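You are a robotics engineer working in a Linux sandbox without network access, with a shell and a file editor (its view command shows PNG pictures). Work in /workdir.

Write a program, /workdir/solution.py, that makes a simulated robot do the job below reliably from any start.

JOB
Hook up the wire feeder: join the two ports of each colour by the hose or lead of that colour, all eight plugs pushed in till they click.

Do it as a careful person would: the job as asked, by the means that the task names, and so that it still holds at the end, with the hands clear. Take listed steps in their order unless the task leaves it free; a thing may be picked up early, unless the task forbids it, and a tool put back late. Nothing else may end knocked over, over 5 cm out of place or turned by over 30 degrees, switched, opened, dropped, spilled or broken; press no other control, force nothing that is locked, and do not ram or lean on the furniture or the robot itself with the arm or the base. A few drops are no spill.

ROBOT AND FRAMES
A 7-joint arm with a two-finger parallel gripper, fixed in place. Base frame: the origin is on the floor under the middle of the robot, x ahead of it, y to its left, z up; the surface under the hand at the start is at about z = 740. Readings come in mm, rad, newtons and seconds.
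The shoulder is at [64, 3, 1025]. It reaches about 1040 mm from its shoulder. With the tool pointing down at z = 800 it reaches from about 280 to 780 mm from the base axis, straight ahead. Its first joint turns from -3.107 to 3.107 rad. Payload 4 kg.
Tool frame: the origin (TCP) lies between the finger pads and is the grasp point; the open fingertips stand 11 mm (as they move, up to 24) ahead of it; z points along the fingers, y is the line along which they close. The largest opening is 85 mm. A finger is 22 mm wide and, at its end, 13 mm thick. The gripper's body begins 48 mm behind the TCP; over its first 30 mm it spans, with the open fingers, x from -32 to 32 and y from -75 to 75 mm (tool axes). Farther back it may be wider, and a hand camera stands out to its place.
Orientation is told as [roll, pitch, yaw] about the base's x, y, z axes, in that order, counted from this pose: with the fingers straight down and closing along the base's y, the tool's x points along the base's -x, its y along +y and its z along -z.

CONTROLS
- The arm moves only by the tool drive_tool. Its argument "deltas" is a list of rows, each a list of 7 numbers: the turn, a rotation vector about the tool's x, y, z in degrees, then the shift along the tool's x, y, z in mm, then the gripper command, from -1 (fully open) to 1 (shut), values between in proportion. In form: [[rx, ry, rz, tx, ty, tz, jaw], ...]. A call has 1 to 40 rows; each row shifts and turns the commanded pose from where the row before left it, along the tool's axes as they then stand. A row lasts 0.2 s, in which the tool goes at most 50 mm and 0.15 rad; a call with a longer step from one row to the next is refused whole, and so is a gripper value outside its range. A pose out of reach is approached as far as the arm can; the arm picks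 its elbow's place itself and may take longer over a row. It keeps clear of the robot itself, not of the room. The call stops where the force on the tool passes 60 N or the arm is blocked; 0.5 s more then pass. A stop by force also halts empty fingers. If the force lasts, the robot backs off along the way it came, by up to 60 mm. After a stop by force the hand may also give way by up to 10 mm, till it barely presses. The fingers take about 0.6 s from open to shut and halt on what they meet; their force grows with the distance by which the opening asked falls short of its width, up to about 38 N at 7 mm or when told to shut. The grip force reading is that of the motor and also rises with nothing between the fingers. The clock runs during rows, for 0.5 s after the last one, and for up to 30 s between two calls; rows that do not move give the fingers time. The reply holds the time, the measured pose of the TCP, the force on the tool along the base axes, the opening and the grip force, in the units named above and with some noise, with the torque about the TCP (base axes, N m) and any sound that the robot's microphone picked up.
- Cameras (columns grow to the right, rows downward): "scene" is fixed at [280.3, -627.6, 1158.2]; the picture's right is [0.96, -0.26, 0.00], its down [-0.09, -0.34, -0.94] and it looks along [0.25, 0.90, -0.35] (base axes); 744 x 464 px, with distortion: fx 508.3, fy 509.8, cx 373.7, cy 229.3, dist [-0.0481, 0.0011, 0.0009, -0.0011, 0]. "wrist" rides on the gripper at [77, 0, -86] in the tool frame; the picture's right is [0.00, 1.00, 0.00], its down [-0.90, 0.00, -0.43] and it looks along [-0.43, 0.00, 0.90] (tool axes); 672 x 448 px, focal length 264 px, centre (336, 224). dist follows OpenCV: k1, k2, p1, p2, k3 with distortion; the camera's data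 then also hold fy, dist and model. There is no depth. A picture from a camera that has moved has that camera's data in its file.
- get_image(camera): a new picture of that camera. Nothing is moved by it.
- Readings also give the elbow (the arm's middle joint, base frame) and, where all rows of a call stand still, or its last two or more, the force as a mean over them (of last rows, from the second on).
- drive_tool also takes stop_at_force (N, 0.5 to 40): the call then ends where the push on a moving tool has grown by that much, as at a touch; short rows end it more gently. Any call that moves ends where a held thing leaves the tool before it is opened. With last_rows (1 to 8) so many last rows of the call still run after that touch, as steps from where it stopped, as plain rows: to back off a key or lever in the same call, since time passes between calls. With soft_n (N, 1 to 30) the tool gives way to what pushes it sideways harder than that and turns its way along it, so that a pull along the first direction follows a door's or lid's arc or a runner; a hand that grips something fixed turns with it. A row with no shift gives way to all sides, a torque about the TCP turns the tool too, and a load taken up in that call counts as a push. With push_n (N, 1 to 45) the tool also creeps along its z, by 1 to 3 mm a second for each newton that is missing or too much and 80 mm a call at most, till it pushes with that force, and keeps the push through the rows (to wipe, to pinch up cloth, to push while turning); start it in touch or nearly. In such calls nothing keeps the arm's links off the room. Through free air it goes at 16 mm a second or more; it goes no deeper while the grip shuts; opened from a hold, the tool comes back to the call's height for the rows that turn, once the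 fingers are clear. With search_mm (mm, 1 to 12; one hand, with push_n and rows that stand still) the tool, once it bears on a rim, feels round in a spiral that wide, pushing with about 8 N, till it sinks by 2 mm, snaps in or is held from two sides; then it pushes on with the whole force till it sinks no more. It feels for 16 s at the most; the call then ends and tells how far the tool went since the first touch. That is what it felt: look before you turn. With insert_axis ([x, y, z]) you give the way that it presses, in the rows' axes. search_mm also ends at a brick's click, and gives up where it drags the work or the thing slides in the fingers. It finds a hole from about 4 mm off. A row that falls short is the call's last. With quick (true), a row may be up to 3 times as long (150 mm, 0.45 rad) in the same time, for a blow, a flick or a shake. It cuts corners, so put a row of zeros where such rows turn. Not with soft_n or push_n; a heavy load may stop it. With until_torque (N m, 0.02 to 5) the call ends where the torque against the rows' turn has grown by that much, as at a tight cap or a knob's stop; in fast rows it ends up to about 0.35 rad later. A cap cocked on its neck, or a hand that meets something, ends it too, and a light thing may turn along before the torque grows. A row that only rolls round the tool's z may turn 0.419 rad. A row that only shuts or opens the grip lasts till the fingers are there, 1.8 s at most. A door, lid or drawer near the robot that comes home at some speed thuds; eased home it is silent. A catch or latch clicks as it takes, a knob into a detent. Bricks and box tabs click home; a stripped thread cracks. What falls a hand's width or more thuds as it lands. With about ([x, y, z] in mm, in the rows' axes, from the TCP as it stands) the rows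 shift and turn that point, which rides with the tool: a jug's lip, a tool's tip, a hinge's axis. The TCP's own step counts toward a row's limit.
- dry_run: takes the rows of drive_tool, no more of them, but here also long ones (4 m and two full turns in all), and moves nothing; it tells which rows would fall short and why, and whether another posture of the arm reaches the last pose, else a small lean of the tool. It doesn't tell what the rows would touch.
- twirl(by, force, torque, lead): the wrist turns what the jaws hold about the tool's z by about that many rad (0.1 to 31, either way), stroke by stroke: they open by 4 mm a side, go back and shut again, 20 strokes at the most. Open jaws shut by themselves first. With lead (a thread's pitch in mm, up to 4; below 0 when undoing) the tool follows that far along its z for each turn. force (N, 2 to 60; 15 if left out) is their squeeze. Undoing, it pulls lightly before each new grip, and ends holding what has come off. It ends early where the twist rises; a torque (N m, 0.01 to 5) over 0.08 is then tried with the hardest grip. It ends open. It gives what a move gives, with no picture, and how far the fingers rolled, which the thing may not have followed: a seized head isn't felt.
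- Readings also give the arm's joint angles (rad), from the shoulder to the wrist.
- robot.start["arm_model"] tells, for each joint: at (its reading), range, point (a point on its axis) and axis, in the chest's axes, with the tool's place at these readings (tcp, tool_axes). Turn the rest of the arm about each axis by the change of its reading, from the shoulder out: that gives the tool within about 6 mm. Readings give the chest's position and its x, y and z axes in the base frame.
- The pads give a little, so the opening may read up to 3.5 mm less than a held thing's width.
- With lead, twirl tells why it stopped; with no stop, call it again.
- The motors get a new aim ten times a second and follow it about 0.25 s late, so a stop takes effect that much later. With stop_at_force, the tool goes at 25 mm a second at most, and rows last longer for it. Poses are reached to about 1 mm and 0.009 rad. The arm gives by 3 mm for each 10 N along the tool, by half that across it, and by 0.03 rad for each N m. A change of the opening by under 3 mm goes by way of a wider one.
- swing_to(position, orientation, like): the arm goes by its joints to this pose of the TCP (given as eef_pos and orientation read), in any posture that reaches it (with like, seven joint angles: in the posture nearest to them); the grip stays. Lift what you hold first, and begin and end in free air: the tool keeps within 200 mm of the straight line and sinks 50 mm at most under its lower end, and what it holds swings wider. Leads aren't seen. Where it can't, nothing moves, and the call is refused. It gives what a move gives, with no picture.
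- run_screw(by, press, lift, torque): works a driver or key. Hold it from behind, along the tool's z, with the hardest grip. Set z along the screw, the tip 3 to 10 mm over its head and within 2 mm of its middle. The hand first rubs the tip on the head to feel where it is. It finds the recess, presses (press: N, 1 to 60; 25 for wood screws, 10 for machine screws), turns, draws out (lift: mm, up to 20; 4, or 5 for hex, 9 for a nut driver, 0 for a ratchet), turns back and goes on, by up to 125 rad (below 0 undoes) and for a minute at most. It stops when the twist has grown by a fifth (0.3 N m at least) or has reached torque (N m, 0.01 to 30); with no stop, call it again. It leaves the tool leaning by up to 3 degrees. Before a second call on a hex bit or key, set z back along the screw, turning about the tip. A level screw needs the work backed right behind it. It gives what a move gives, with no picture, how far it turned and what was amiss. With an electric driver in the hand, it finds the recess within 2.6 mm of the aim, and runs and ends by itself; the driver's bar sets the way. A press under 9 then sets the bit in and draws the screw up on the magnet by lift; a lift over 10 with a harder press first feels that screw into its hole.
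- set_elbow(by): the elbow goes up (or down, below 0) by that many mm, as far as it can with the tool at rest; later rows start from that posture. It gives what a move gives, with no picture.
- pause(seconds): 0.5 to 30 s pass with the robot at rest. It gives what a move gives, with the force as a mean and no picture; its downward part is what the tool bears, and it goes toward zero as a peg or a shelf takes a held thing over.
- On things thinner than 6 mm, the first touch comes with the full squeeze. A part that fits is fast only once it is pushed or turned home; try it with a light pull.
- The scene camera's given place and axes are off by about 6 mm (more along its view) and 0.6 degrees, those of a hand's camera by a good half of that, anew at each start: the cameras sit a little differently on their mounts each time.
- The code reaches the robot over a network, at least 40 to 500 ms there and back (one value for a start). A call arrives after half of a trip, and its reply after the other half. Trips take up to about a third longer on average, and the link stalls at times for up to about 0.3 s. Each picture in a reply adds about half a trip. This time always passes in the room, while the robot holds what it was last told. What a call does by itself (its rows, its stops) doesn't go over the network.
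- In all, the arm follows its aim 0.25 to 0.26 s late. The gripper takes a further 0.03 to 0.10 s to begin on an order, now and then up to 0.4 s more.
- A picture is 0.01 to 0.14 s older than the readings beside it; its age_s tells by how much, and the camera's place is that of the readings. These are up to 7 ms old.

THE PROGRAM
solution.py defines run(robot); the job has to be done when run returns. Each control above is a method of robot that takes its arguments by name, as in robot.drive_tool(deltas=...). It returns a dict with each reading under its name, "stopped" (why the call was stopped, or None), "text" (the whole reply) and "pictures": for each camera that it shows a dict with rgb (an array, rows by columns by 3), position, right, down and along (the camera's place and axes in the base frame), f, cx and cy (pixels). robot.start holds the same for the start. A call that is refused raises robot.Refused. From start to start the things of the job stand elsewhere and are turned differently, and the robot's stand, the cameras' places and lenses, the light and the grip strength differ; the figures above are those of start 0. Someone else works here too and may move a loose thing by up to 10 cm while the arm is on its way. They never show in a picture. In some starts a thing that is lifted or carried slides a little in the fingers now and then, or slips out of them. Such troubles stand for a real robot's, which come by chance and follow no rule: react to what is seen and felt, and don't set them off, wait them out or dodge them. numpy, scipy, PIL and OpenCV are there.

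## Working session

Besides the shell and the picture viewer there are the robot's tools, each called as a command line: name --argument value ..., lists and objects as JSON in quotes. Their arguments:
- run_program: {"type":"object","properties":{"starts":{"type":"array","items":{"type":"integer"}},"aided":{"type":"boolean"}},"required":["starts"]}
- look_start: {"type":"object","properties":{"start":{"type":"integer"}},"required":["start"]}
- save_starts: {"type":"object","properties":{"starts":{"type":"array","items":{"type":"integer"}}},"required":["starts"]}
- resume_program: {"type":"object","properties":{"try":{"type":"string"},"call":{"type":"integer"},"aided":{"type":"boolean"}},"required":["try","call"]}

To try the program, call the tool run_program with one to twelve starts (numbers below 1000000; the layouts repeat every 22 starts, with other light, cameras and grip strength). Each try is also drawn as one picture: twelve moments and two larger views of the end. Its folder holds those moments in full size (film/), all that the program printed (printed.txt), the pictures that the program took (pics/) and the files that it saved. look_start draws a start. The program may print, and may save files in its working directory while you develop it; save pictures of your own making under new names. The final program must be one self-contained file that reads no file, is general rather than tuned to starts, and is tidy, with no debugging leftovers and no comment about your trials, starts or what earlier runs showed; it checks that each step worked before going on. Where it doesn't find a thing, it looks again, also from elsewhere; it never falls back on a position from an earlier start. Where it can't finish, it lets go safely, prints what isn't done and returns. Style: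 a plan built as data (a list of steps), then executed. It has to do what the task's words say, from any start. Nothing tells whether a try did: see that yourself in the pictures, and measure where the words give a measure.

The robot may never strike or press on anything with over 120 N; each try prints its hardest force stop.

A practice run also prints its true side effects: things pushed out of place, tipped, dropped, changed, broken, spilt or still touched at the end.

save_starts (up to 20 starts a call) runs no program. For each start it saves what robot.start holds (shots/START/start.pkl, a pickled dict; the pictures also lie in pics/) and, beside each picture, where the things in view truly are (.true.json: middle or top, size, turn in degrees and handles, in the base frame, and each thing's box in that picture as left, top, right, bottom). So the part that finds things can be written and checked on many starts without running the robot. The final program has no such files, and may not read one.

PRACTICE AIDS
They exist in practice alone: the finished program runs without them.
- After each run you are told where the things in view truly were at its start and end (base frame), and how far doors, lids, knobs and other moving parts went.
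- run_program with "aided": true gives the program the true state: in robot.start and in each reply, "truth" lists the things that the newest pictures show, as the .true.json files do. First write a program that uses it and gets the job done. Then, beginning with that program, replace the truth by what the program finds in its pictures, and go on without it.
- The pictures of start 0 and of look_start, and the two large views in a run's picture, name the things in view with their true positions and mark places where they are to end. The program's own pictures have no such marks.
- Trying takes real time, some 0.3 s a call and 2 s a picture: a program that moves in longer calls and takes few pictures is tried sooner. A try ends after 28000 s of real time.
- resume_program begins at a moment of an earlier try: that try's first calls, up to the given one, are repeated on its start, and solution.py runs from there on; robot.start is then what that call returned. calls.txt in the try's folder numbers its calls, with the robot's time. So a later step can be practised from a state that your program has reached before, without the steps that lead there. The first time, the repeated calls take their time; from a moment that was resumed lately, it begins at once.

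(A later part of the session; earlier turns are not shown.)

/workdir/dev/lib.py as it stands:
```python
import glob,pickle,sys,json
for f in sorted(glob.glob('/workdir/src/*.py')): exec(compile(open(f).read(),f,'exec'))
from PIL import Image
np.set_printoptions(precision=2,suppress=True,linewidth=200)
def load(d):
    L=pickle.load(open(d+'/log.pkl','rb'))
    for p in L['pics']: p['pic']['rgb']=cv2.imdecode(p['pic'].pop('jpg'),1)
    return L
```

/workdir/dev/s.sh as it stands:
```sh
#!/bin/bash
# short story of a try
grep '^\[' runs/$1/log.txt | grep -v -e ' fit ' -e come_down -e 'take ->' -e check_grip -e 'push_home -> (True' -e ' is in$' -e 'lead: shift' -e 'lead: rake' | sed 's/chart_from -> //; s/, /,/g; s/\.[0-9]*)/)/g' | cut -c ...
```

```bash
cd /workdir; dev/s.sh 021_start11 70; grep -h '>> seat' runs/021_*/log.txt | cut -c1-120 | awk 'NR%1==0' | head -60
```

```text
[28 62s] r[(107,46,-102),(411,-36,72)] g[(-44,69,96),(-351,21,-78)] b[(324,155,72),(-37,253,-102)] y[(-304,151,-84),(66,187,96)]
[28 62s] rake ((107,46,749),(107,23,766))
[47 95s] r[(177,61,-114)] g[(-350,21,-78),(-44,69,96)] b[(324,155,72),(-36,254,-108)] y[(-304,151,-84),(66,188,96)]
[47 95s] shift ('red',(221,63,762),71,52.0,'->',(189,107,766),80)
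[49 101s] >> clear_of_panel: the red hose does not lie as it was charted
[59 115s] r[(328,-11,-114)] g[(-351,21,-78),(-44,69,96)] b[(325,155,72),(-37,253,-102)] y[(-305,152,-84),(67,187,96)]
[67 129s] r[(328,-12,-114)] g[(-351,21,-78),(-44,69,96)] b[(325,155,72),(-37,253,-102)] y[(-305,152,-84),(67,187,96)]
[67 129s] >> connect: there is no place to take hold of the red lead
[75 140s] r[(327,-12,-114)] g[(-351,21,-78),(-44,69,96)] b[(325,154,72),(-37,253,-102)] y[(-304,151,-84),(66,186,96)]
[83 154s] r[(328,-11,-114)] g[(-351,21,-78),(-44,69,96)] b[(325,154,72),(-37,253,-102)] y[(-304,151,-84),(66,186,96)]
[83 154s] >> connect: there is no place to take hold of the red lead
[91 165s] r[(326,-12,-114)] g[(-44,70,96),(-351,21,-78)] b[(325,154,72),(-37,253,-102)] y[(-303,152,-84),(67,186,96)]
[99 179s] r[(328,-13,-114)] g[(-44,70,96),(-351,21,-78)] b[(325,154,72),(-37,253,-102)] y[(-303,152,-84),(67,186,96)]
[99 179s] >> connect: there is no place to take hold of the red lead
[107 191s] r[(327,-10,-114)] g[(-351,21,-78),(-45,70,96)] b[(325,155,72),(-36,252,-102)] y[(-304,151,-84),(67,187,96)]
[115 204s] r[(328,-12,-114)] g[(-351,21,-78),(-45,70,96)] b[(325,155,72),(-36,252,-102)] y[(-304,151,-84),(67,187,96)]
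[115 204s] >> connect: there is no place to take hold of the red lead
[123 216s] r[(327,-12,-114)] g[(-43,69,96),(-350,21,-78)] b[(325,154,72),(-36,252,-102)] y[(-303,151,-84),(67,186,96)]
[131 229s] r[(328,-12,-114)] g[(-43,69,96),(-350,21,-78)] b[(325,154,72),(-36,252,-102)] y[(-303,151,-84),(67,186,96)]
[131 229s] >> connect: there is no place to take hold of the red lead
[139 240s] r[(326,-11,-114)] g[(-351,21,-78),(-44,69,96)] b[(325,154,72),(-36,254,-108)] y[(-303,152,-84),(67,187,96)]
[147 254s] r[(328,-11,-114)] g[(-351,21,-78),(-44,69,96)] b[(325,154,72),(-36,254,-108)] y[(-303,152,-84),(67,187,96)]
[147 254s] >> connect: there is no place to take hold of the red lead
[155 265s] r[(328,-12,-114)] g[(-44,69,96),(-351,21,-78)] b[(325,155,72),(-36,255,-108)] y[(-304,152,-84),(67,186,96)]
[163 279s] r[(327,-12,-114)] g[(-44,69,96),(-351,21,-78)] b[(325,155,72),(-36,255,-108)] y[(-304,152,-84),(67,186,96)]
[163 279s] >> connect: there is no place to take hold of the red lead
[171 291s] r[(328,-14,-108)] g[(-43,70,96),(-350,21,-78)] b[(324,155,72),(-37,253,-102)] y[(67,186,96),(-304,151,-84)]
[179 306s] r[(328,-13,-114)] g[(-43,70,96),(-350,21,-78)] b[(324,155,72),(-37,253,-102)] y[(67,186,96),(-304,151,-84)]
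[179 306s] >> connect: there is no place to take hold of the red lead
[187 318s] r[(328,-13,-114)] g[(-350,21,-78),(-44,69,96)] b[(324,155,72),(-36,254,-108)] y[(-304,151,-84),(67,188,96)]
[187 318s] plug_in ('green',(-44,69,749),'->',(-86,0,780))
[191 326s] measure -> ((-41,70,749),0,'tilt',12.0,'w',28.0,'perch',False)
[197 336s] hold -> (array([ 0.2,-0. ,17.2]),-12)
[216 375s] r[(328,-11,-114)] g[(-322,149,-90)] b[(325,155,72),(-36,254,-108)] y[(-288,170,-84),(79,184,90)]
[216 375s] shift ('green',(-237,147,766),80,22.0,'->',(-196,208,766),66)
[236 413s] r[(326,-11,-114)] g[(-274,226,-108)] b[(325,154,72),(-37,254,-108)] y[(80,184,90),(-290,252,-108)]
[236 413s] shift ('green',(-216,205,766),-107,22.0,'->',(-251,162,766),-90)
[256 452s] r[(327,-12,-114)] g[(-314,171,-96)] b[(325,155,72),(-37,253,-102)] y[(-290,251,-108),(80,185,90)]
[256 452s] plug_in ('green',(-314,171,749),'->',(-159,0,780))
[260 461s] measure -> ((-314,173,749),0,'tilt',12.0,'w',28.0,'perch',False)
[266 471s] hold -> (array([-0.3,-0. ,17.3]),-11)
[285 514s] r[(326,-11,-114)] b[(325,155,72),(-37,253,-102)] y[(81,185,90),(-290,250,-108)]
[285 514s] plug_in ('yellow',(81,185,749),'->',(-28,0,780))
[289 522s] measure -> ((80,184,749),0,'tilt',12.0,'w',28.0,'perch',False)
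[297 535s] hold -> (array([ 0.3, 0. ,17. ]),-12)
[315 575s] r[(327,-12,-114)] b[(326,154,72),(-35,249,-102)] y[]
[315 575s] shift ('yellow',(-45,223,766),0,22.0,'->',(-155,142,766),90)
[338 623s] r[(327,-11,-114)] b[(-36,248,-102),(325,155,72)] y[(-287,128,-78)]
[338 623s] plug_in ('yellow',(-287,128,749),'->',(-239,0,780))
[342 631s] measure -> ((-289,127,749),0,'tilt',12.0,'w',28.0,'perch',False)
[347 640s] hold -> (array([ 0.7,-0. ,17.2]),-12)
[365 676s] r[(327,-12,-114)] b[(325,154,72),(-36,248,-102)]
[365 676s] plug_in ('blue',(-36,248,749),'->',(30,0,780))
[369 684s] measure -> ((-35,249,749),0,'tilt',12.0,'w',28.0,'perch',False)
[375 695s] hold -> (array([-0.2, 0. ,17.2]),-12)
[396 740s] r[(327,-10,-114)] b[]
[396 740s] shift ('blue',(82,265,766),161,22.0,'->',(192,162,766),90)
[417 789s] r[(327,-12,-114),(327,-14,-108)] b[(309,173,96)]
[417 789s] plug_in ('blue',(309,173,749),'->',(226,0,780))
[421 797s] measure -> ((308,173,749),0,'tilt',12.0,'w',28.0,'perch',False)
[427 807s] hold -> (array([ 1.4,-0. ,16.7]),-11)
[445 845s] >> seat yellow True [(np.float64(1),0),(np.float64(1),0),(np.float64(2),0)]
[445 845s] >> seat green True [(np.float64(2),0),(np.float64(2),0),(np.float64(2),0)]
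[445 845s] >> seat green True [(np.float64(2),0),(np.float64(2),0),(np.float64(2),0)]
[445 845s] >> seat yellow True [(np.float64(2),0),(np.float64(2),0),(np.float64(2),0)]
[445 845s] >> seat blue True [(np.float64(2),0),(np.float64(2),0),(np.float64(2),0)]
[445 845s] >> seat blue True [(np.float64(2),1),(np.float64(2),1),(np.float64(2),1)]
[455 860s] r[(327,-12,-114)]
[463 872s] r[(328,-12,-114)]
[463 872s] >> connect: there is no place to take hold of the red lead
[318 560s] >> seat yellow True [(np.float64(2.0), 0.95), (np.float64(2.0), 0.95), (np.float64(2.1), 0.95)]
[318 560s] >> seat green True [(np.float64(2.3), 1.0), (np.float64(2.3), 1.0), (np.float64(2.3), 1.0)]
[318 560s] >> seat green True [(np.float64(2.3), 0.93), (np.float64(2.3), 0.93), (np.float64(2.3), 0.93)]
[318 560s] >> seat yellow True [(np.float64(2.0), 0.95), (np.float64(2.0), 0.98), (np.float64(2.1), 0.95)]
[318 560s] >> seat blue True [(np.float64(2.2), 0.93), (np.float64(2.2), 0.93), (np.float64(2.3), 0.93)]
[318 560s] >> seat red True [(np.float64(2.3), 1.0), (np.float64(2.3), 1.0), (np.float64(2.3), 1.0)]
[318 560s] >> seat red True [(np.float64(2.6), 0.95), (np.float64(2.6), 0.95), (np.float64(2.6), 0.95)]
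[318 560s] >> seat blue True [(np.float64(2.3), 1.0), (np.float64(2.3), 1.0), (np.float64(2.4), 1.0)]
[362 788s] >> seat yellow True [(np.float64(2.2), 0.95), (np.float64(2.2), 0.95), (np.float64(2.2), 0.95)]
[362 788s] >> seat green True [(np.float64(5.0), 1.0), (np.float64(5.0), 1.0), (np.float64(5.0), 1.0)]
[362 788s] >> seat green True [(np.float64(2.2), 0.93), (np.float64(2.2), 0.93), (np.float64(2.1), 0.88)]
[362 788s] >> seat yellow True [(np.float64(2.0), 1.0), (np.float64(2.0), 1.0), (np.float64(2.2), 0.98)]
[362 788s] >> seat blue True [(np.float64(2.8), 0.95), (np.float64(2.8), 0.95), (np.float64(2.8), 0.95)]
[362 788s] >> seat red True [(np.float64(2.6), 0.98), (np.float64(2.6), 1.0), (np.float64(2.6), 1.0)]
[362 788s] >> seat red True [(np.float64(2.7), 0.95), (np.float64(2.7), 0.95), (np.float64(2.7), 0.95)]
[362 788s] >> seat blue True [(np.float64(2.7), 1.0), (np.float64(2.7), 1.0), (np.float64(2.6), 1.0)]
[445 845s] >> seat yellow True [(np.float64(1.9), 0.95), (np.float64(1.9), 0.95), (np.float64(2.1), 0.93)]
[445 845s] >> seat green True [(np.float64(2.8), 0.98), (np.float64(2.8), 0.98), (np.float64(2.8), 0.98)]
[445 845s] >> seat green True [(np.float64(2.7), 0.95), (np.float64(2.7), 0.95), (np.float64(2.7), 0.95)]
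[445 845s] >> seat yellow True [(np.float64(2.4), 0.93), (np.float64(2.4), 0.93), (np.float64(2.6), 0.95)]
[445 845s] >> seat blue True [(np.float64(2.9), 0.95), (np.float64(2.9), 0.95), (np.float64(2.9), 0.95)]
[445 845s] >> seat blue True [(np.float64(2.7), 1.0), (np.float64(2.7), 1.0), (np.float64(2.7), 1.0)]
[583 1046s] >> seat yellow True [(np.float64(2.5), 0.95), (np.float64(2.5), 0.95), (np.float64(2.6), 0.95)]
[583 1046s] >> seat green True [(np.float64(3.1), 0.98), (np.float64(3.1), 0.98), (np.float64(3.1), 0.98)]
[583 1046s] >> seat green True [(np.float64(2.9), 0.95), (np.float64(2.9), 0.95), (np.float64(2.9), 0.95)]
[583 1046s] >> seat yellow True [(np.float64(3.1), 0.95), (np.float64(3.1), 0.95), (np.float64(3.1), 0.95)]
[583 1046s] >> seat blue True [(np.float64(2.8), 0.98), (np.float64(2.8), 0.98), (np.float64(2.8), 0.98)]
[583 1046s] >> seat blue True [(np.float64(2.8), 1.0), (np.float64(2.8), 1.0), (np.float64(2.9), 1.0)]
[721 1248s] >> seat yellow True [(np.float64(1.9), 0.95), (np.float64(1.9), 0.95), (np.float64(1.9), 0.95)]
[721 1248s] >> seat green True [(np.float64(2.7), 0.95), (np.float64(2.7), 0.95), (np.float64(2.7), 0.95)]
[721 1248s] >> seat green True [(np.float64(2.9), 0.95), (np.float64(2.9), 0.95), (np.float64(2.9), 0.95)]
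[721 1248s] >> seat yellow True [(np.float64(2.8), 0.95), (np.float64(2.7), 0.93), (np.float64(3.0), 0.95)]
[721 1248s] >> seat blue True [(np.float64(2.4), 0.95), (np.float64(2.4), 0.95), (np.float64(2.4), 0.95)]
[721 1248s] >> seat blue True [(np.float64(2.5), 1.0), (np.float64(2.5), 1.0), (np.float64(2.5), 1.0)]
[369 818s] >> seat yellow True [(np.float64(2.3), 0.95), (np.float64(2.3), 0.95), (np.float64(2.3), 0.95)]
[369 818s] >> seat green True [(np.float64(2.7), 0.95), (np.float64(2.7), 0.95), (np.float64(2.7), 0.95)]
[369 818s] >> seat green True [(np.float64(2.8), 0.95), (np.float64(2.8), 0.95), (np.float64(2.8), 0.95)]
[369 818s] >> seat yellow True [(np.float64(2.5), 0.93), (np.float64(2.6), 0.95), (np.float64(2.6), 0.95)]
[369 818s] >> seat blue True [(np.float64(2.7), 0.95), (np.float64(2.7), 0.95), (np.float64(2.7), 0.95)]
[369 818s] >> seat red True [(np.float64(2.7), 0.95), (np.float64(2.6), 0.95), (np.float64(2.7), 0.95)]
[369 818s] >> seat red True [(np.float64(2.8), 0.95), (np.float64(2.8), 0.95), (np.float64(2.8), 0.95)]
[369 818s] >> seat blue True [(np.float64(2.7), 1.0), (np.float64(2.7), 1.0), (np.float64(2.7), 1.0)]
[345 703s] >> seat yellow True [(np.float64(2.3), 0.93), (np.float64(2.3), 0.93), (np.float64(2.4), 0.91)]
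[345 703s] >> seat green True [(np.float64(2.1), 0.95), (np.float64(2.1), 0.95), (np.float64(2.1), 0.95)]
[345 703s] >> seat green True [(np.float64(2.5), 0.95), (np.float64(2.5), 0.95), (np.float64(2.5), 0.95)]
[345 703s] >> seat yellow True [(np.float64(2.2), 0.93), (np.float64(2.3), 0.93), (np.float64(2.3), 0.93)]
[345 703s] >> seat blue True [(np.float64(2.7), 0.95), (np.float64(2.7), 0.95), (np.float64(2.8), 0.95)]
[345 703s] >> seat red True [(np.float64(2.5), 0.95), (np.float64(2.5), 0.95), (np.float64(2.5), 0.95)]
[345 703s] >> seat red True [(np.float64(2.5), 0.93), (np.float64(2.5), 0.93), (np.float64(2.5), 0.93)]
[345 703s] >> seat blue True [(np.float64(2.7), 0.98), (np.float64(2.7), 0.98), (np.float64(2.7), 0.98)]
[390 768s] >> seat yellow True [(np.float64(2.3), 0.95), (np.float64(2.3), 0.95), (np.float64(2.4), 0.95)]
[390 768s] >> seat green True [(np.float64(2.2), 1.0), (np.float64(2.2), 1.0), (np.float64(2.2), 1.0)]
[390 768s] >> seat green True [(np.float64(2.5), 0.93), (np.float64(2.5), 0.93), (np.float64(2.5), 0.93)]
[390 768s] >> seat yellow True [(np.float64(2.4), 0.93), (np.float64(2.4), 0.93), (np.float64(2.4), 0.93)]
[390 768s] >> seat blue True [(np.float64(2.6), 0.93), (np.float64(2.7), 0.93), (np.float64(2.6), 0.93)]
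[390 768s] >> seat red True [(np.float64(3.6), 0.98), (np.float64(3.6), 0.98), (np.float64(3.6), 0.95)]
[390 768s] >> seat red True [(np.float64(2.7), 0.93), (np.float64(2.7), 0.93), (np.float64(2.6), 0.93)]
[390 768s] >> seat blue True [(np.float64(2.3), 1.0), (np.float64(2.3), 1.0), (np.float64(2.3), 1.0)]
[513 970s] >> seat yellow True [(np.float64(2.2), 0.95), (np.float64(2.2), 0.95), (np.float64(2.2), 0.95)]
[513 970s] >> seat green True [(np.float64(2.2), 1.0), (np.float64(2.3), 1.0), (np.float64(2.3), 1.0)]
```

```bash
cd /workdir; ls runs/021_start10 | head -20; for d in runs/021_*; do echo -n "$d: "; grep -h '>> seat' $d/log.txt | tail -8 | sed 's/.*seat \(.\)[a-z]* \([A-Za-z]*\) \[(np.float64(\([-0-9.]*\)), \([0-9.]*\)).*/\1\3/' | tr '\n' ' '; echo; done; cat runs/021_start10/printed.txt | tail -20
```

```text
calls.txt
film
film.png
log.pkl
log.txt
pics
printed.txt
solution.py
runs/021_start0: y2.0 g2.3 g2.3 y2.0 b2.2 r2.3 r2.6 b2.3 
runs/021_start10: y2.2 g5.0 g2.2 y2.0 b2.8 r2.6 r2.7 b2.7 
runs/021_start11: b2.8 b2.8 y1.9 g2.7 g2.9 y2.8 b2.4 b2.5 
runs/021_start13: y2.3 g2.7 g2.8 y2.5 b2.7 r2.7 r2.8 b2.7 
runs/021_start14: y2.3 g2.1 g2.5 y2.2 b2.7 r2.5 r2.5 b2.7 
runs/021_start2: y2.3 g2.2 g2.5 y2.4 b2.6 r3.6 r2.7 b2.3 
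runs/021_start3: y2.2 g2.2 g2.4 y2.1 b2.8 r2.5 r3.9 b2.6 
runs/021_start4: y2.2 g2.4 g2.7 y2.3 b2.9 r2.7 r2.6 b2.7 
runs/021_start6: y1.8 g2.2 g2.3 y1.9 b2.9 r2.6 r2.3 b2.3 
runs/021_start7: y2.4 g2.7 g2.5 y2.4 b2.9 r2.8 r3.0 b2.7 
runs/021_start8: y2.6 g2.5 g2.4 y2.2 b2.8 r2.8 r2.7 b2.5 
runs/021_start9: y2.3 g3.1 g3.0 y2.2 b2.9 r2.7 r4.8 b2.3 
[365] All eight plugs are in.
```

```bash
cd /workdir; dev/s.sh 021_start10 70; cat dev/rec.py; cat dev/charts.py
```

```text
[28 68s] r[(29,82,-90),(341,62,84)] g[(-385,54,-84),(-72,55,84)] b[(347,167,84),(-27,182,-90)] y[(-362,152,-78),(1,223,102)]
[28 68s] plug_in ('green',(-72,55,748),'->',(-86,0,779))
[32 77s] measure -> ((-72,56,748),0,'tilt',12.0,'w',58.0,'perch',False)
[39 90s] hold -> (array([ 0.4,-0. ,18.9]),-12)
[59 131s] r[(27,82,-90),(340,62,84)] g[(-307,177,-90)] b[(-27,182,-90),(347,167,84)] y[(1,223,102),(-369,181,-90)]
[59 131s] plug_in ('green',(-307,177,748),'->',(-159,0,779))
[63 141s] measure -> ((-309,175,748),0,'tilt',12.0,'w',28.0,'perch',True)
[71 154s] hold -> (array([ 3.5,-0. ,22.7]),-12)
[76 163s] hold -> (array([ 2.3, 0. ,16.2]),-12)
[96 210s] r[(28,81,-90),(343,61,84)] b[(-26,182,-90),(347,167,84)] y[(-370,184,-90),(2,223,102)]
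[96 210s] plug_in ('red',(28,81,748),'->',(88,0,779))
[100 219s] measure -> ((27,81,748),0,'tilt',12.0,'w',28.0,'perch',False)
[107 232s] hold -> (array([-0.5, 0. ,18. ]),-12)
[126 273s] r[(308,162,90)] b[(-27,182,-90),(348,172,84)] y[(-369,184,-90),(1,223,102)]
[126 273s] shift ('red',(225,164,765),93,22.0,'->',(256,123,765),90)
[148 317s] r[(307,158,90)] b[(-27,182,-90),(348,174,90)] y[(1,223,102),(-370,184,-90)]
[148 317s] plug_in ('red',(307,158,748),'->',(166,0,779))
[150 324s] >> connect: the red plug does not lie as it was charted
[160 341s] r[(307,158,90)] b[(350,174,90),(-26,182,-90)] y[(3,223,102),(-370,184,-90)]
[160 341s] plug_in ('red',(307,158,748),'->',(166,0,779))
[164 350s] measure -> ((307,157,748),0,'tilt',12.0,'w',28.0,'perch',True)
[170 361s] hold -> (array([ 1.1, 0. ,23.7]),-12)
[175 370s] hold -> (array([ 0.2, 0. ,18.2]),-12)
[194 414s] b[(351,171,90),(-26,183,-90)] y[(1,223,102),(-369,184,-90)]
[194 414s] plug_in ('blue',(-26,183,748),'->',(30,0,779))
[198 423s] measure -> ((-25,183,748),0,'tilt',12.0,'w',28.0,'perch',False)
[204 434s] hold -> (array([-0.5,-0. ,18.1]),-11)
[224 479s] b[] y[(2,223,102),(-369,183,-90)]
[224 479s] shift ('blue',(66,265,765),165,22.0,'->',(166,201,765),97)
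[247 534s] b[(289,215,108)] y[(1,223,102),(-369,184,-90)]
[247 534s] plug_in ('blue',(289,215,748),'->',(226,0,779))
[251 543s] measure -> ((289,214,748),0,'tilt',12.0,'w',28.0,'perch',False)
[258 556s] hold -> (array([ 0.,-0.,18.]),-11)
[277 600s] y[(3,223,102),(-370,184,-90)]
[277 600s] plug_in ('yellow',(3,223,748),'->',(-28,0,779))
[281 609s] measure -> ((3,223,748),0,'tilt',12.0,'w',28.0,'perch',False)
[287 620s] hold -> (array([-0.4, 0. ,18.2]),-12)
[308 669s] y[]
[308 669s] shift ('yellow',(-58,268,764),24,22.0,'->',(-201,142,764),90)
[331 723s] y[(-297,163,-90)]
[331 723s] plug_in ('yellow',(-297,163,748),'->',(-239,0,779))
[335 732s] measure -> ((-299,163,748),0,'tilt',12.0,'w',28.0,'perch',False)
[343 747s] hold -> (array([ 0.5, 0. ,18. ]),-11)
[362 788s] >> seat yellow True [(np.float64(2),0),(np.float64(2),0),(np.float64(2),0)]
[362 788s] >> seat green True [(np.float64(5),1),(np.float64(5),1),(np.float64(5),1)]
[362 788s] >> seat green True [(np.float64(2),0),(np.float64(2),0),(np.float64(2),0)]
[362 788s] >> seat yellow True [(np.float64(2),1),(np.float64(2),1),(np.float64(2),0)]
[362 788s] >> seat blue True [(np.float64(2),0),(np.float64(2),0),(np.float64(2),0)]
[362 788s] >> seat red True [(np.float64(2),0),(np.float64(2),1),(np.float64(2),1)]
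[362 788s] >> seat red True [(np.float64(2),0),(np.float64(2),0),(np.float64(2),0)]
[362 788s] >> seat blue True [(np.float64(2),1),(np.float64(2),1),(np.float64(2),1)]
[365 797s] >> All eight plugs are in.
import pickle, builtins
class Rec:
    """Development wrapper: records pictures and calls."""
    def __init__(s, robot):
        s.r=robot; s.start=robot.start; s.Refused=robot.Refused; s.pics=[]; s.keep=[]; s.chartlog=[]; s.f=open('log.txt','w'); s.n=0; s.last=robot.start; s.truth=robot.start.get('truth')
    def say(s,*a): builtins.print(f"[{s.n} {s.last['time_s']:.0f}s]",*a,file=s.f,flush=True)
    def __getattr__(s,name):
        def call(**k):
            s.n+=1
            r=getattr(s.r,name)(**k)
            if 'eef_pos' in r:
                s.last=r
                extra=' '.join(f"{a}={b}" for a,b in k.items() if a not in('deltas','insert_axis','like','position','orientation'))
                more=' | '.join(l for l in r['text'].split('\n') if l.startswith(('heard','the tool went','stopped')))
                builtins.print(f"   {s.n} {r['time_s']:.1f} {name[:5]} {len(k.get('deltas',[]))} {extra} p{r['eef_pos']} o{np.round(np.degrees(r['orientation']),1).tolist()} F{r['force']} w{r['opening']} q6={r['joint angles'][5]} q7={r['joint angles'][6]} {more[:150]}",file=s.f,flush=True)
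            if name=='get_image':
                p=dict(r['pictures'][k['camera']]); p['jpg']=cv2.imencode('.png',p.pop('rgb'))[1]
                s.pics.append(dict(n=s.n,cam=k['camera'],pic=p,truth=r.get('truth'),reading={a:s.last[a] for a in('eef_pos','orientation','opening')})); s.truth=r.get('truth')
                builtins.print(f"   {s.n} picture {len(s.pics)-1} {k['camera']}",file=s.f,flush=True)
            return r
        return call
    def save(s,**more):
        pickle.dump(dict(pics=s.pics,**more),open('log.pkl','wb'))
# usage: charts.py run_dir i j k ... : draws the surveys
exec(open('dev/t3.py').read().split("if __name__")[0])
d=sys.argv[1]; L=load(d); P=Panel(L['yaw'],[Port(c,a) for c,a in L['ports']])
ims=[]; print([(i,L['pics'][n-1]['n']) for i,(n,*t) in enumerate(L['charts'])])
for i in map(int,sys.argv[2:]):
    n,tk,k=L['charts'][i]
    for p,t in zip(P.ports,tk): p.taken=t
    C=Chart(P,[View(p['pic'],L['mount'],p['reading']['opening']) for p in L['pics'][n-k:n]])
    im=np.ascontiguousarray(draw(C)[20:,100:-20]); cv2.putText(im,f"{i} call {L['pics'][n-1]['n']}",(5,15),0,.5,(255,255,255)); ims.append(im)
while len(ims)%2: ims.append(0*ims[0])
if ims: Image.fromarray(np.vstack([np.hstack(ims[i:i+2]) for i in range(0,len(ims),2)])).save('v/m.png')
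```

```bash
cd /workdir; awk '$1>=76 && $1<=90 || /^\[(7[6-9]|8[0-9]) /' runs/021_start10/log.txt | cut -c1-230; echo; grep -n -e push_home runs/021_start{9,3,2,10}/log.txt | cut -c1-150
```

```text
   76 163.3 drive 4 stop_at_force=8.0 p[644.1, 1.2, 776.9] o[0.0, -12.3, -38.3] F[0.3, -1.6, -0.3] w17.7 q6=-0.665 q7=-1.096 
[76 163s] hold -> (array([ 2.3,  0. , 16.2]), -12.3)
   77 172.3 drive 40 stop_at_force=8.0 p[587.6, 139.0, 820.3] o[-0.4, -12.2, -21.2] F[0.4, -0.7, -0.8] w17.4 q6=-0.693 q7=-1.101 
   78 179.4 drive 31 stop_at_force=8.0 p[605.5, 166.0, 795.6] o[-0.2, -12.2, 45.2] F[0.3, 0.3, -0.3] w17.4 q6=-0.707 q7=-0.01 
   79 picture 21 wrist
[79 179s] fit 1 (-160, 60, 775.7) -17.3 0.42 err None
[79 179s] fit 1 (-160, 60, 776.0) -10.2 0.6 err None
[79 179s] fit 1 (-160, 63, 776.6) -0.1 0.95 err None
[79 179s] fit 1 (-160, 63, 776.6) -0.2 0.95 err None
[79 179s] fit 1 (-160, 59, 777.7) -59.8 0.37 err None
[79 179s] fit 1 (-160, 51, 780.8) 19.7 0.19 err None
[79 179s] fit 1 (-160, 49, 779.8) 17.2 0.23 err None
[79 179s] check_grip -> (array([10.2, -0. , 17.3]), np.float64(-12.3))
   80 182.7 drive 5 stop_at_force=8.0 p[618.7, 181.4, 798.8] o[-0.2, -12.2, 45.2] F[0.1, -1.1, 0.6] w17.4 q6=-0.749 q7=-0.009 
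   81 184.1 drive 2  p[618.1, 180.3, 798.8] o[-0.2, -12.2, 45.2] F[0.7, -0.5, 0.5] w17.4 q6=-0.747 q7=-0.007 
   82 185.4 drive 2  p[619.2, 179.7, 798.4] o[0.5, -12.5, 44.5] F[-0.3, -0.5, -0.4] w17.4 q6=-0.747 q7=-0.003 
   83 189.2 drive 17 stop_at_force=6 p[631.8, 193.2, 797.2] o[0.3, -11.9, 44.8] F[1.7, 1.2, -3.3] w17.4 q6=-0.792 q7=0.002 stopped in row 14: the force on the tool changed by as much as was asked; the commanded pose now lies on th
   84 192.2 drive 11 stop_at_force=22 p[633.8, 195.2, 797.2] o[0.0, -11.7, 45.1] F[-3.4, 0.1, -0.4] w17.4 q6=-0.803 q7=0.002 stopped in row 10: the force on the tool changed by as much as was asked; the commanded pose now lies on 
   85 194.6 drive 8 stop_at_force=7 p[633.5, 195.0, 796.9] o[-0.2, -12.6, 45.2] F[-1.6, 0.2, -0.9] w17.4 q6=-0.775 q7=-0.007 stopped in row 7: the force on the tool changed by as much as was asked; the commanded pose now lies on t
[85 195s] push_home -> (True, (-159, 23, 777.8))
   86 195.9 drive 1  p[634.4, 194.7, 797.9] o[-0.2, -12.6, 45.1] F[-0.7, -0.3, -0.3] w27.6 q6=-0.778 q7=-0.005 
   87 197.5 drive 3  p[632.8, 194.5, 840.0] o[-0.2, -12.6, 45.1] F[0.3, -0.5, 0.4] w27.6 q6=-0.862 q7=0.023 
   88 199.3 drive 4  p[576.0, 132.6, 874.9] o[-0.1, -12.4, 44.7] F[-0.2, -0.6, 0.3] w27.6 q6=-0.819 q7=0.059 
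   89 201.7 drive 7  p[676.3, -15.8, 962.8] o[0.1, 8.4, 44.8] F[0.3, -0.1, 1.0] w85.2 q6=-1.733 q7=0.534 
   90 picture 22 wrist

runs/021_start9/log.txt:64:[48 103s] push_home -> (True, (-159, 21, 779.7))
runs/021_start9/log.txt:298:[239 426s] push_home -> (True, (-86, 21, 779.7))
runs/021_start9/log.txt:341:[272 477s] push_home -> (True, (88, 20, 779.4))
runs/021_start9/log.txt:392:[306 538s] push_home -> (True, (166, 22, 778.6))
runs/021_start9/log.txt:438:[336 588s] push_home -> (True, (30, 21, 779.9))
runs/021_start9/log.txt:507:[386 684s] push_home -> (True, (226, 21, 779.7))
runs/021_start9/log.txt:545:[414 735s] push_home -> (True, (-28, 19, 778.9))
runs/021_start9/log.txt:606:[462 828s] push_home -> (True, (-239, 20, 779.1))
runs/021_start3/log.txt:56:[46 100s] push_home -> (True, (-87, 19, 779.3))
runs/021_start3/log.txt:106:[79 165s] push_home -> (True, (-159, 19, 779.3))
runs/021_start3/log.txt:147:[110 222s] push_home -> (True, (165, 20, 779.5))
runs/021_start3/log.txt:426:[340 641s] push_home -> (True, (87, 21, 780.4))
runs/021_start3/log.txt:465:[369 696s] push_home -> (True, (-28, 19, 778.9))
runs/021_start3/log.txt:530:[421 798s] push_home -> (True, (-239, 19, 778.6))
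runs/021_start3/log.txt:569:[450 853s] push_home -> (True, (30, 20, 779.7))
runs/021_start3/log.txt:639:[501 958s] push_home -> (True, (226, 21, 780.3))
runs/021_start2/log.txt:125:[100 207s] push_home -> (True, (-85, 19, 778.8))
runs/021_start2/log.txt:165:[130 269s] push_home -> (True, (-159, 19, 779.0))
runs/021_start2/log.txt:210:[159 332s] push_home -> (True, (166, 20, 780.1))
runs/021_start2/log.txt:284:[214 436s] push_home -> (True, (89, 20, 779.4))
runs/021_start2/log.txt:354:[261 527s] push_home -> (True, (227, 21, 779.7))
runs/021_start2/log.txt:403:[294 587s] push_home -> (True, (31, 21, 779.7))
runs/021_start2/log.txt:450:[325 647s] push_home -> (True, (-28, 21, 780.0))
runs/021_start2/log.txt:516:[378 754s] push_home -> (True, (-238, 20, 779.2))
runs/021_start10/log.txt:57:[47 113s] push_home -> (True, (-86, 20, 778.6))
runs/021_start10/log.txt:112:[85 195s] push_home -> (True, (-159, 23, 777.8))
runs/021_start10/log.txt:157:[114 255s] push_home -> (True, (88, 20, 779.0))
runs/021_start10/log.txt:249:[182 397s] push_home -> (True, (166, 21, 778.7))
runs/021_start10/log.txt:295:[212 461s] push_home -> (True, (30, 21, 779.2))
runs/021_start10/log.txt:367:[265 583s] push_home -> (True, (226, 20, 779.5))
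runs/021_start10/log.txt:408:[296 649s] push_home -> (True, (-27, 19, 778.9))
runs/021_start10/log.txt:475:[350 772s] push_home -> (True, (-239, 20, 778.5))
```

```bash
cd /workdir; for d in runs/021_* runs/020_*; do grep -H -B3 -A1 'stop_at_force=7' $d/log.txt | cut -c6-190; done; grep -c heard runs/021_*/log.txt; grep -h heard runs/021_start9/log.txt | cut -c1-250| head -5; head -c 1500 runs/021_start10/calls.txt
```

```text
021_start10/log.txt-   82 185.4 drive 2  p[619.2, 179.7, 798.4] o[0.5, -12.5, 44.5] F[-0.3, -0.5, -0.4] w17.4 q6=-0.747 q7=-0.003 
021_start10/log.txt-   83 189.2 drive 17 stop_at_force=6 p[631.8, 193.2, 797.2] o[0.3, -11.9, 44.8] F[1.7, 1.2, -3.3] w17.4 q6=-0.792 q7=0.002 stopped in row 14: the force on the tool c
021_start10/log.txt-   84 192.2 drive 11 stop_at_force=22 p[633.8, 195.2, 797.2] o[0.0, -11.7, 45.1] F[-3.4, 0.1, -0.4] w17.4 q6=-0.803 q7=0.002 stopped in row 10: the force on the tool
021_start10/log.txt:   85 194.6 drive 8 stop_at_force=7 p[633.5, 195.0, 796.9] o[-0.2, -12.6, 45.2] F[-1.6, 0.2, -0.9] w17.4 q6=-0.775 q7=-0.007 stopped in row 7: the force on the tool 
021_start10/log.txt-[85 195s] push_home -> (True, (-159, 23, 777.8))
runs/021_start0/log.txt:8
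runs/021_start10/log.txt:7
runs/021_start11/log.txt:6
runs/021_start13/log.txt:8
runs/021_start14/log.txt:8
runs/021_start2/log.txt:8
runs/021_start3/log.txt:8
runs/021_start4/log.txt:8
runs/021_start6/log.txt:8
runs/021_start7/log.txt:8
runs/021_start8/log.txt:8
runs/021_start9/log.txt:8
   48 103.3 drive 11 stop_at_force=22 p[627.7, 40.0, 797.4] o[-0.2, -11.1, 0.0] F[-16.9, -1.0, 2.8] w17.8 q6=-0.922 q7=-0.883 heard: snap
   239 426.0 drive 11 stop_at_force=22 p[627.1, 112.5, 796.9] o[-0.2, -12.2, 0.3] F[-15.8, -1.3, 5.1] w17.5 q6=-0.726 q7=-0.833 heard: snap
   272 477.3 drive 11 stop_at_force=22 p[629.8, 287.1, 797.9] o[-0.4, -7.2, -0.1] F[-14.2, -3.1, 4.0] w17.4 q6=-1.049 q7=-0.948 heard: snap
   306 537.6 drive 11 stop_at_force=22 p[636.2, 364.8, 796.7] o[-0.4, -11.4, 0.1] F[-17.5, -6.5, 3.2] w17.8 q6=-1.066 q7=-1.037 heard: snap
   336 587.5 drive 11 stop_at_force=22 p[628.2, 228.9, 796.9] o[-0.2, -12.1, 0.1] F[-15.6, -3.2, 5.4] w17.8 q6=-0.883 q7=-1.042 heard: snap
1 4.6 s swing_to
2 17.4 s swing_to
3 19.1 s drive_tool
4 19.5 s get_image
5 22.4 s drive_tool
6 22.9 s get_image
7 25.5 s drive_tool
8 25.9 s get_image
9 29.6 s drive_tool
10 30.0 s get_image
11 34.3 s drive_tool
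12 34.7 s get_image
13 38.9 s drive_tool
14 39.5 s get_image
15 43.2 s drive_tool
16 43.8 s get_image
17 46.5 s drive_tool
18 46.9 s get_image
19 55.4 s drive_tool
20 57.1 s drive_tool
21 59.3 s drive_tool
22 59.7 s get_image
23 62.2 s drive_tool
24 62.6 s get_image
25 65.1 s drive_tool
26 65.5 s get_image
27 68.2 s drive_tool
28 68.6 s get_image
29 74.3 s drive_tool
30 74.8 s get_image
31 76.9 s drive_tool
32 77.3 s get_image
33 79.1 s drive_tool
34 80.5 s drive_tool
35 82.6 s drive_tool
36 85.0 s drive_tool
37 86.4 s drive_tool
38 87.9 s drive_tool
39 89.7 s drive_tool
40 98.6 s drive_tool
41 101.1 s drive_tool
42 101.6 s get_image
43 103.7 s drive_tool
44 105.0 s drive_tool
45 106.4 s drive_tool
46 109.9 s drive_tool
47 113.0 s drive_tool
48 114.3 s drive_tool
49 115.7 s drive_tool
50 117.3 s drive_tool
51 119.0 s drive_tool
52 121.8 s drive_tool
53 122.2 s get_image
54 124.6 s drive_tool
55 125.1 s get_image
56 127.7 s drive_tool
57 128.1 s get_image
58 130.6 s drive_tool
59 131.0 s get_image
60 137.2 s drive_tool
61 137.6 s get_image
62 140.6 s drive_tool
63 141.0 s get_image
64 143.0 s drive_tool
65 144.3 s drive_tool
66 145.6 s drive_tool
67 147.0 s drive_tool
68 149.1 s drive_tool
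69 150.8 s drive_tool
70 152.2 s drive_tool
71 153.9 s drive_tool
72 156.8 s dr
```

```bash
cd /workdir; sed -n 380,393p runs/021_start9/log.txt | cut -c1-220; echo;  sed -n 136,148p runs/021_start3/log.txt | cut -c1-220; echo; sed -n 272,285p runs/021_start2/log.txt | cut -c1-220; grep -n '^ *\(8[3-5]\)\b' runs/021_start10/calls.txt
```

```text
[302 528s] fit 1 (167, 62, 778.3) 5.5 0.37 err None
[302 528s] fit 1 (167, 61, 777.1) -9.9 0.56 err None
[302 528s] fit 1 (167, 65, 778.1) -0.0 0.95 err None
[302 528s] fit 1 (167, 65, 778.1) -0.0 0.95 err None
[302 528s] fit 1 (167, 57, 779.0) 7.0 0.21 err None
[302 528s] fit 1 (168, 51, 779.9) 15.2 0.3 err None
[302 528s] fit 1 (168, 51, 780.0) 16.6 0.3 err None
[302 528s] check_grip -> (array([ 9.9,  0. , 16.5]), np.float64(-12.0))
   303 530.8 drive 6 stop_at_force=8.0 p[615.1, 365.1, 798.3] o[0.0, -12.1, -0.2] F[0.8, 0.6, -0.1] w17.8 q6=-1.009 q7=-1.108 
   304 531.8 drive 2  p[614.1, 365.2, 797.7] o[0.1, -12.0, 0.3] F[-0.9, -0.2, -0.7] w17.8 q6=-1.005 q7=-1.103 
   305 534.8 drive 17 stop_at_force=6 p[632.4, 364.8, 796.3] o[-0.1, -11.7, 0.2] F[0.7, -0.5, -2.3] w17.8 q6=-1.044 q7=-1.052 stopped in row 13: the force on the tool changed by as much as was asked; the commanded pose n
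   306 537.6 drive 11 stop_at_force=22 p[636.2, 364.8, 796.7] o[-0.4, -11.4, 0.1] F[-17.5, -6.5, 3.2] w17.8 q6=-1.066 q7=-1.037 heard: snap
[306 538s] push_home -> (True, (166, 22, 778.6))
   307 538.6 drive 2  p[636.2, 364.7, 796.7] o[-0.1, -11.5, 0.0] F[-12.2, -3.9, 2.5] w17.8 q6=-1.059 q7=-1.038 

   103 198.7 drive 1  p[573.9, 475.5, 766.1] o[0.0, -11.9, 94.7] F[-0.1, 0.1, 0.9] w17.7 q6=-1.203 q7=0.559 
   104 200.1 drive 4 stop_at_force=8.0 p[573.9, 474.9, 778.2] o[0.0, -11.9, 94.7] F[0.1, -0.1, -0.2] w17.7 q6=-1.222 q7=0.56 
[104 200s] hold -> (array([ 0.7, -0. , 17.2]), -11.9)
   105 208.8 drive 40 stop_at_force=8.0 p[571.1, 362.4, 821.9] o[0.0, -11.9, 44.0] F[-0.1, 0.6, -0.4] w17.7 q6=-0.979 q7=-0.454 
   106 213.9 drive 22 stop_at_force=8.0 p[595.1, 364.9, 796.1] o[0.3, -12.0, -0.2] F[0.1, -1.1, -0.9] w17.7 q6=-0.995 q7=-1.192 
   107 picture 28 wrist
[107 214s] fit 1 (167, 56, 778.5) -0.3 0.91 err None
[107 214s] check_grip -> (array([ 2.5,  0. , 17.5]), np.float64(-12.3))
   108 215.9 drive 4 stop_at_force=8.0 p[607.7, 365.2, 797.6] o[-0.1, -12.4, 0.0] F[-0.8, -0.2, -0.4] w17.7 q6=-1.018 q7=-1.162 
   109 219.1 drive 17 stop_at_force=6 p[625.7, 364.9, 797.2] o[-0.2, -12.1, -0.1] F[0.1, -0.1, -1.3] w17.7 q6=-1.054 q7=-1.108 stopped in row 12: the force on the tool changed by as much as was asked; the commanded pose 
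   110 222.0 drive 11 stop_at_force=22 p[631.1, 364.7, 797.1] o[-0.2, -11.7, -0.2] F[-13.5, -6.0, 2.5] w17.7 q6=-1.073 q7=-1.084 heard: snap
[110 222s] push_home -> (True, (165, 20, 779.5))
   111 223.0 drive 2  p[631.0, 364.6, 797.0] o[0.1, -11.8, -0.2] F[-4.8, -0.1, -0.4] w17.7 q6=-1.063 q7=-1.089 

[208 423s] fit 1 (87, 57, 781.1) -0.4 0.72 err None
[208 423s] fit 1 (87, 57, 781.1) -0.3 0.72 err None
[208 423s] fit 1 (87, 56, 784.9) -23.0 0.49 err None
[208 423s] fit 1 (87, 57, 781.6) -0.8 0.56 err None
[208 423s] fit 1 (86, 51, 782.7) 26.2 0.3 err None
[208 423s] check_grip -> (array([-0.3, -0. , 17.8]), np.float64(-12.1))
   209 425.9 drive 4 stop_at_force=8.0 p[604.6, 286.7, 797.8] o[-0.1, -12.2, -0.1] F[0.8, 0.1, -0.1] w18.2 q6=-0.927 q7=-1.162 
   210 427.1 drive 2  p[604.7, 286.8, 796.8] o[-0.1, -12.2, -0.1] F[0.7, 0.2, -0.7] w18.2 q6=-0.925 q7=-1.162 
   211 428.2 drive 2  p[604.0, 287.4, 797.0] o[0.2, -11.7, -0.1] F[0.9, -0.9, 0.2] w18.2 q6=-0.927 q7=-1.155 
   212 429.4 drive 2  p[603.9, 287.4, 796.8] o[-0.1, -12.2, -0.1] F[-0.7, -1.0, -0.5] w18.2 q6=-0.923 q7=-1.166 
   213 432.5 drive 17 stop_at_force=6 p[622.2, 286.9, 796.9] o[-0.1, -12.2, -0.1] F[0.1, 0.5, -1.1] w18.2 q6=-0.951 q7=-1.115 stopped in row 12: the force on the tool changed by as much as was asked; the commanded pose n
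   214 435.5 drive 11 stop_at_force=22 p[627.5, 286.9, 796.8] o[0.0, -11.7, 0.0] F[-14.7, -3.5, 5.7] w18.2 q6=-0.97 q7=-1.086 heard: snap
[214 436s] push_home -> (True, (89, 20, 779.4))
   215 436.6 drive 2  p[627.5, 286.9, 796.9] o[0.0, -11.5, 0.1] F[-4.5, -0.4, 1.6] w18.2 q6=-0.974 q7=-1.082 
83:83 189.2 s drive_tool
84:84 192.2 s drive_tool
85:85 194.6 s drive_tool
```

```bash
cd /workdir; for d in runs/021_*; do echo -n "${d#runs/021_} "; dev/s.sh ${d#runs/} 1; done; ls shots | tr '\n' ' '; cat dev/t5.py; sed -n 1,60p dev/t3.py
```

```text
start0 [28 55s] r[(-47,64,-108),(254,12,96)] g[(-305,96,-72),(-4,167,102)] b[(114,118,-90),(483,65,78)] y[(11,237,102),(-352,152,-78)]
start10 [28 68s] r[(29,82,-90),(341,62,84)] g[(-385,54,-84),(-72,55,84)] b[(347,167,84),(-27,182,-90)] y[(-362,152,-78),(1,223,102)]
start11 [28 62s] r[(107,46,-102),(411,-36,72)] g[(-44,69,96),(-351,21,-78)] b[(324,155,72),(-37,253,-102)] y[(-304,151,-84),(66,187,96)]
start13 [28 68s] r[(415,83,96),(102,50,-78)] g[(-352,87,-90),(-41,82,84)] b[(460,149,90),(85,146,-90)] y[(-441,89,-72),(-82,198,108)]
start14 [28 63s] r[(20,81,-96),(333,42,84)] g[(-342,62,-66),(-52,179,108)] b[(457,150,84),(84,172,-90)] y[(-76,26,84)]
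start2 [28 72s] r[(394,76,96),(86,33,-78)] g[(-389,13,-84),(-76,27,90)] b[(87,106,-78),(455,163,96)] y[(-422,221,-96),(-52,192,84)]
start3 [28 60s] r[(280,62,90),(-33,34,-84)] g[(-76,80,102),(-381,14,-78)] b[(13,199,-102),(380,115,78)] y[(-95,142,84)]
start4 [28 55s] r[(9,77,-78),(320,112,96)] g[(60,196,108),(-237,104,-72)] b[(439,187,96),(68,139,-78)] y[(-76,182,102),(-438,93,-72)]
start6 [28 55s] r[(226,99,66),(-65,209,-108)] g[(-108,35,96),(-417,-20,-78)] b[(45,208,-90),(419,204,90)] y[(-333,-26,-66),(21,85,108)]
start7 [28 55s] r[(94,64,-102),(401,-15,72)] g[(-407,82,-96),(-98,38,78)] b[(361,167,84),(-13,197,-96)] y[(-422,195,-102),(-58,119,78)]
start8 [28 59s] r[(28,76,-102),(330,-12,72)] g[(-351,163,-90),(-41,160,90)] b[(318,228,90),(-53,240,-90)] y[(-398,3,-84),(-30,28,90)]
start9 [28 56s] r[(409,77,90),(97,63,-84)] g[(-108,42,90),(-420,9,-78)] b[(63,109,-72),(422,217,108)] y[(-293,115,-72),(65,214,108)]
0 1 10 11 12 13 14 15 16 17 18 19 2 20 21 22 23 3 4 5 6 7 8 9 # offline: planner on logged charts
exec(open('dev/lib.py').read())
import time
class R: start=pickle.load(open('shots/0/start.pkl','rb'))
arm=Arm(R)
def charts(d):
    L=load(d); P=Panel(L['yaw'],[Port(c,a) for c,a in L['ports']])
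    def get(i):
        n,tk,k=L['charts'][i]
        for p,t in zip(P.ports,tk): p.taken=t
        return P,[View(p['pic'],L['mount'],p['reading']['opening']) for p in L['pics'][n-k:n]]
    return L,get
def sd(P,at): return (round(float(P.s(at))),round(float(P.d(at))))
def show(P,m):
    if not m: return None
    x=''
    if m.action=='shift': c,sp,g,t=m.arguments; x=(round(g.pose.yaw-P.yaw),g.pose.tilt,g.width,sd(P,t.at),round(t.yaw-P.yaw))
    if m.action=='plug_in': g,pe=pl.plug_grip(m.arguments[0]); x=(g.pose.tilt,g.width,pe,pe and pl.bare_place(m.arguments[0].colour,g))
    return round(m.cost),m.action,sd(P,m.at),x
if __name__=='__main__':
  for a in sys.argv[1:]:
    d,i=a.split(':'); L,get=charts('runs/'+d); P,V=get(int(i)); pl=Planner(arm,Chart(P,V),[])
    print(a,[int(shows_plug(V,P,p)) for p in P.ports],[int(p.taken) for p in P.ports])
    for c in COLOURS:
        if P.ports_of(c,[False]): t=time.time(); m=pl.next_move(c); print('  ',c,show(P,m),round(time.time()-t,1))
exec(open('dev/lib.py').read())
import time
def draw(C):
    im=np.zeros(C.inland.shape+(3,),np.uint8); im[C.inland>0]=(90,80,60)
    for c,rgb in zip(COLOURS,[(255,60,60),(60,220,60),(80,120,255),(255,240,0)]):
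        im[C.layers[c]]=rgb
        for p in C.plugs[c]:
            a,b=C.cells(np.array([p.at,p.at+34*heading(p.yaw)])).round().astype(int); cv2.line(im,tuple(a.tolist()),tuple(b.tolist()),(255,255,255),1)
        for p in C.spots(c):
            a=C.cells(p.at).round().astype(int); cv2.circle(im,tuple(a.tolist()),1,(255,0,255),-1)
    return im[::-1]
def truth_plugs(T):
    r=[]
    for t in T or []:
        if 'plug' in t['name']:
            p=Plug(t['name'].split()[0],np.array(t['centre'],float),t['yaw']+90,t['tilt']-90); r.append(p.changed(np.array([-4.5,0,0,0,0])))
    return r
def err(p,T):
    T=[t for t in T if t.colour==p.colour]
    if not T: return None
    t=min(T,key=lambda t:distance(t.at,p.at)); return np.r_[(p.at-t.at)@t.axes,wrap(p.yaw-t.yaw),p.pitch-t.pitch]
if __name__=='__main__':
  ims=[]
  for d in ['runs/010_start6','runs/010_start21']:
    L=load(d); V=[View(p['pic'],np.zeros(7),p['reading']['opening']) for p in L['pics']]
    P,m,e=calibrate(V[:8],row_of([r for v in V[:8] for r in find_rings(v)]))
    for v in V: v.remount(m)
    t=time.time(); C=Chart(P,V[8:]); print(time.time()-t); ims.append(draw(C))
    T=[q for p in L['pics'] for q in truth_plugs(p['truth'])]
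    for c in COLOURS:
        for p in C.plugs[c]:
            vs=[v for v in V[1:8] if v.clear(v.project(p.at+30*grid([-1,1],[-1,1],[0]))).all() and distance(v.at,p.at)<230]
            f=fit_plug(vs,p,np.array([5,5,3,10,8])) if vs else None
            print(c,err(p,T),len(vs),f and (err(f[0],T),round(f[1],2)))
  Image.fromarray(np.vstack(ims)).save('v/m.png')
```

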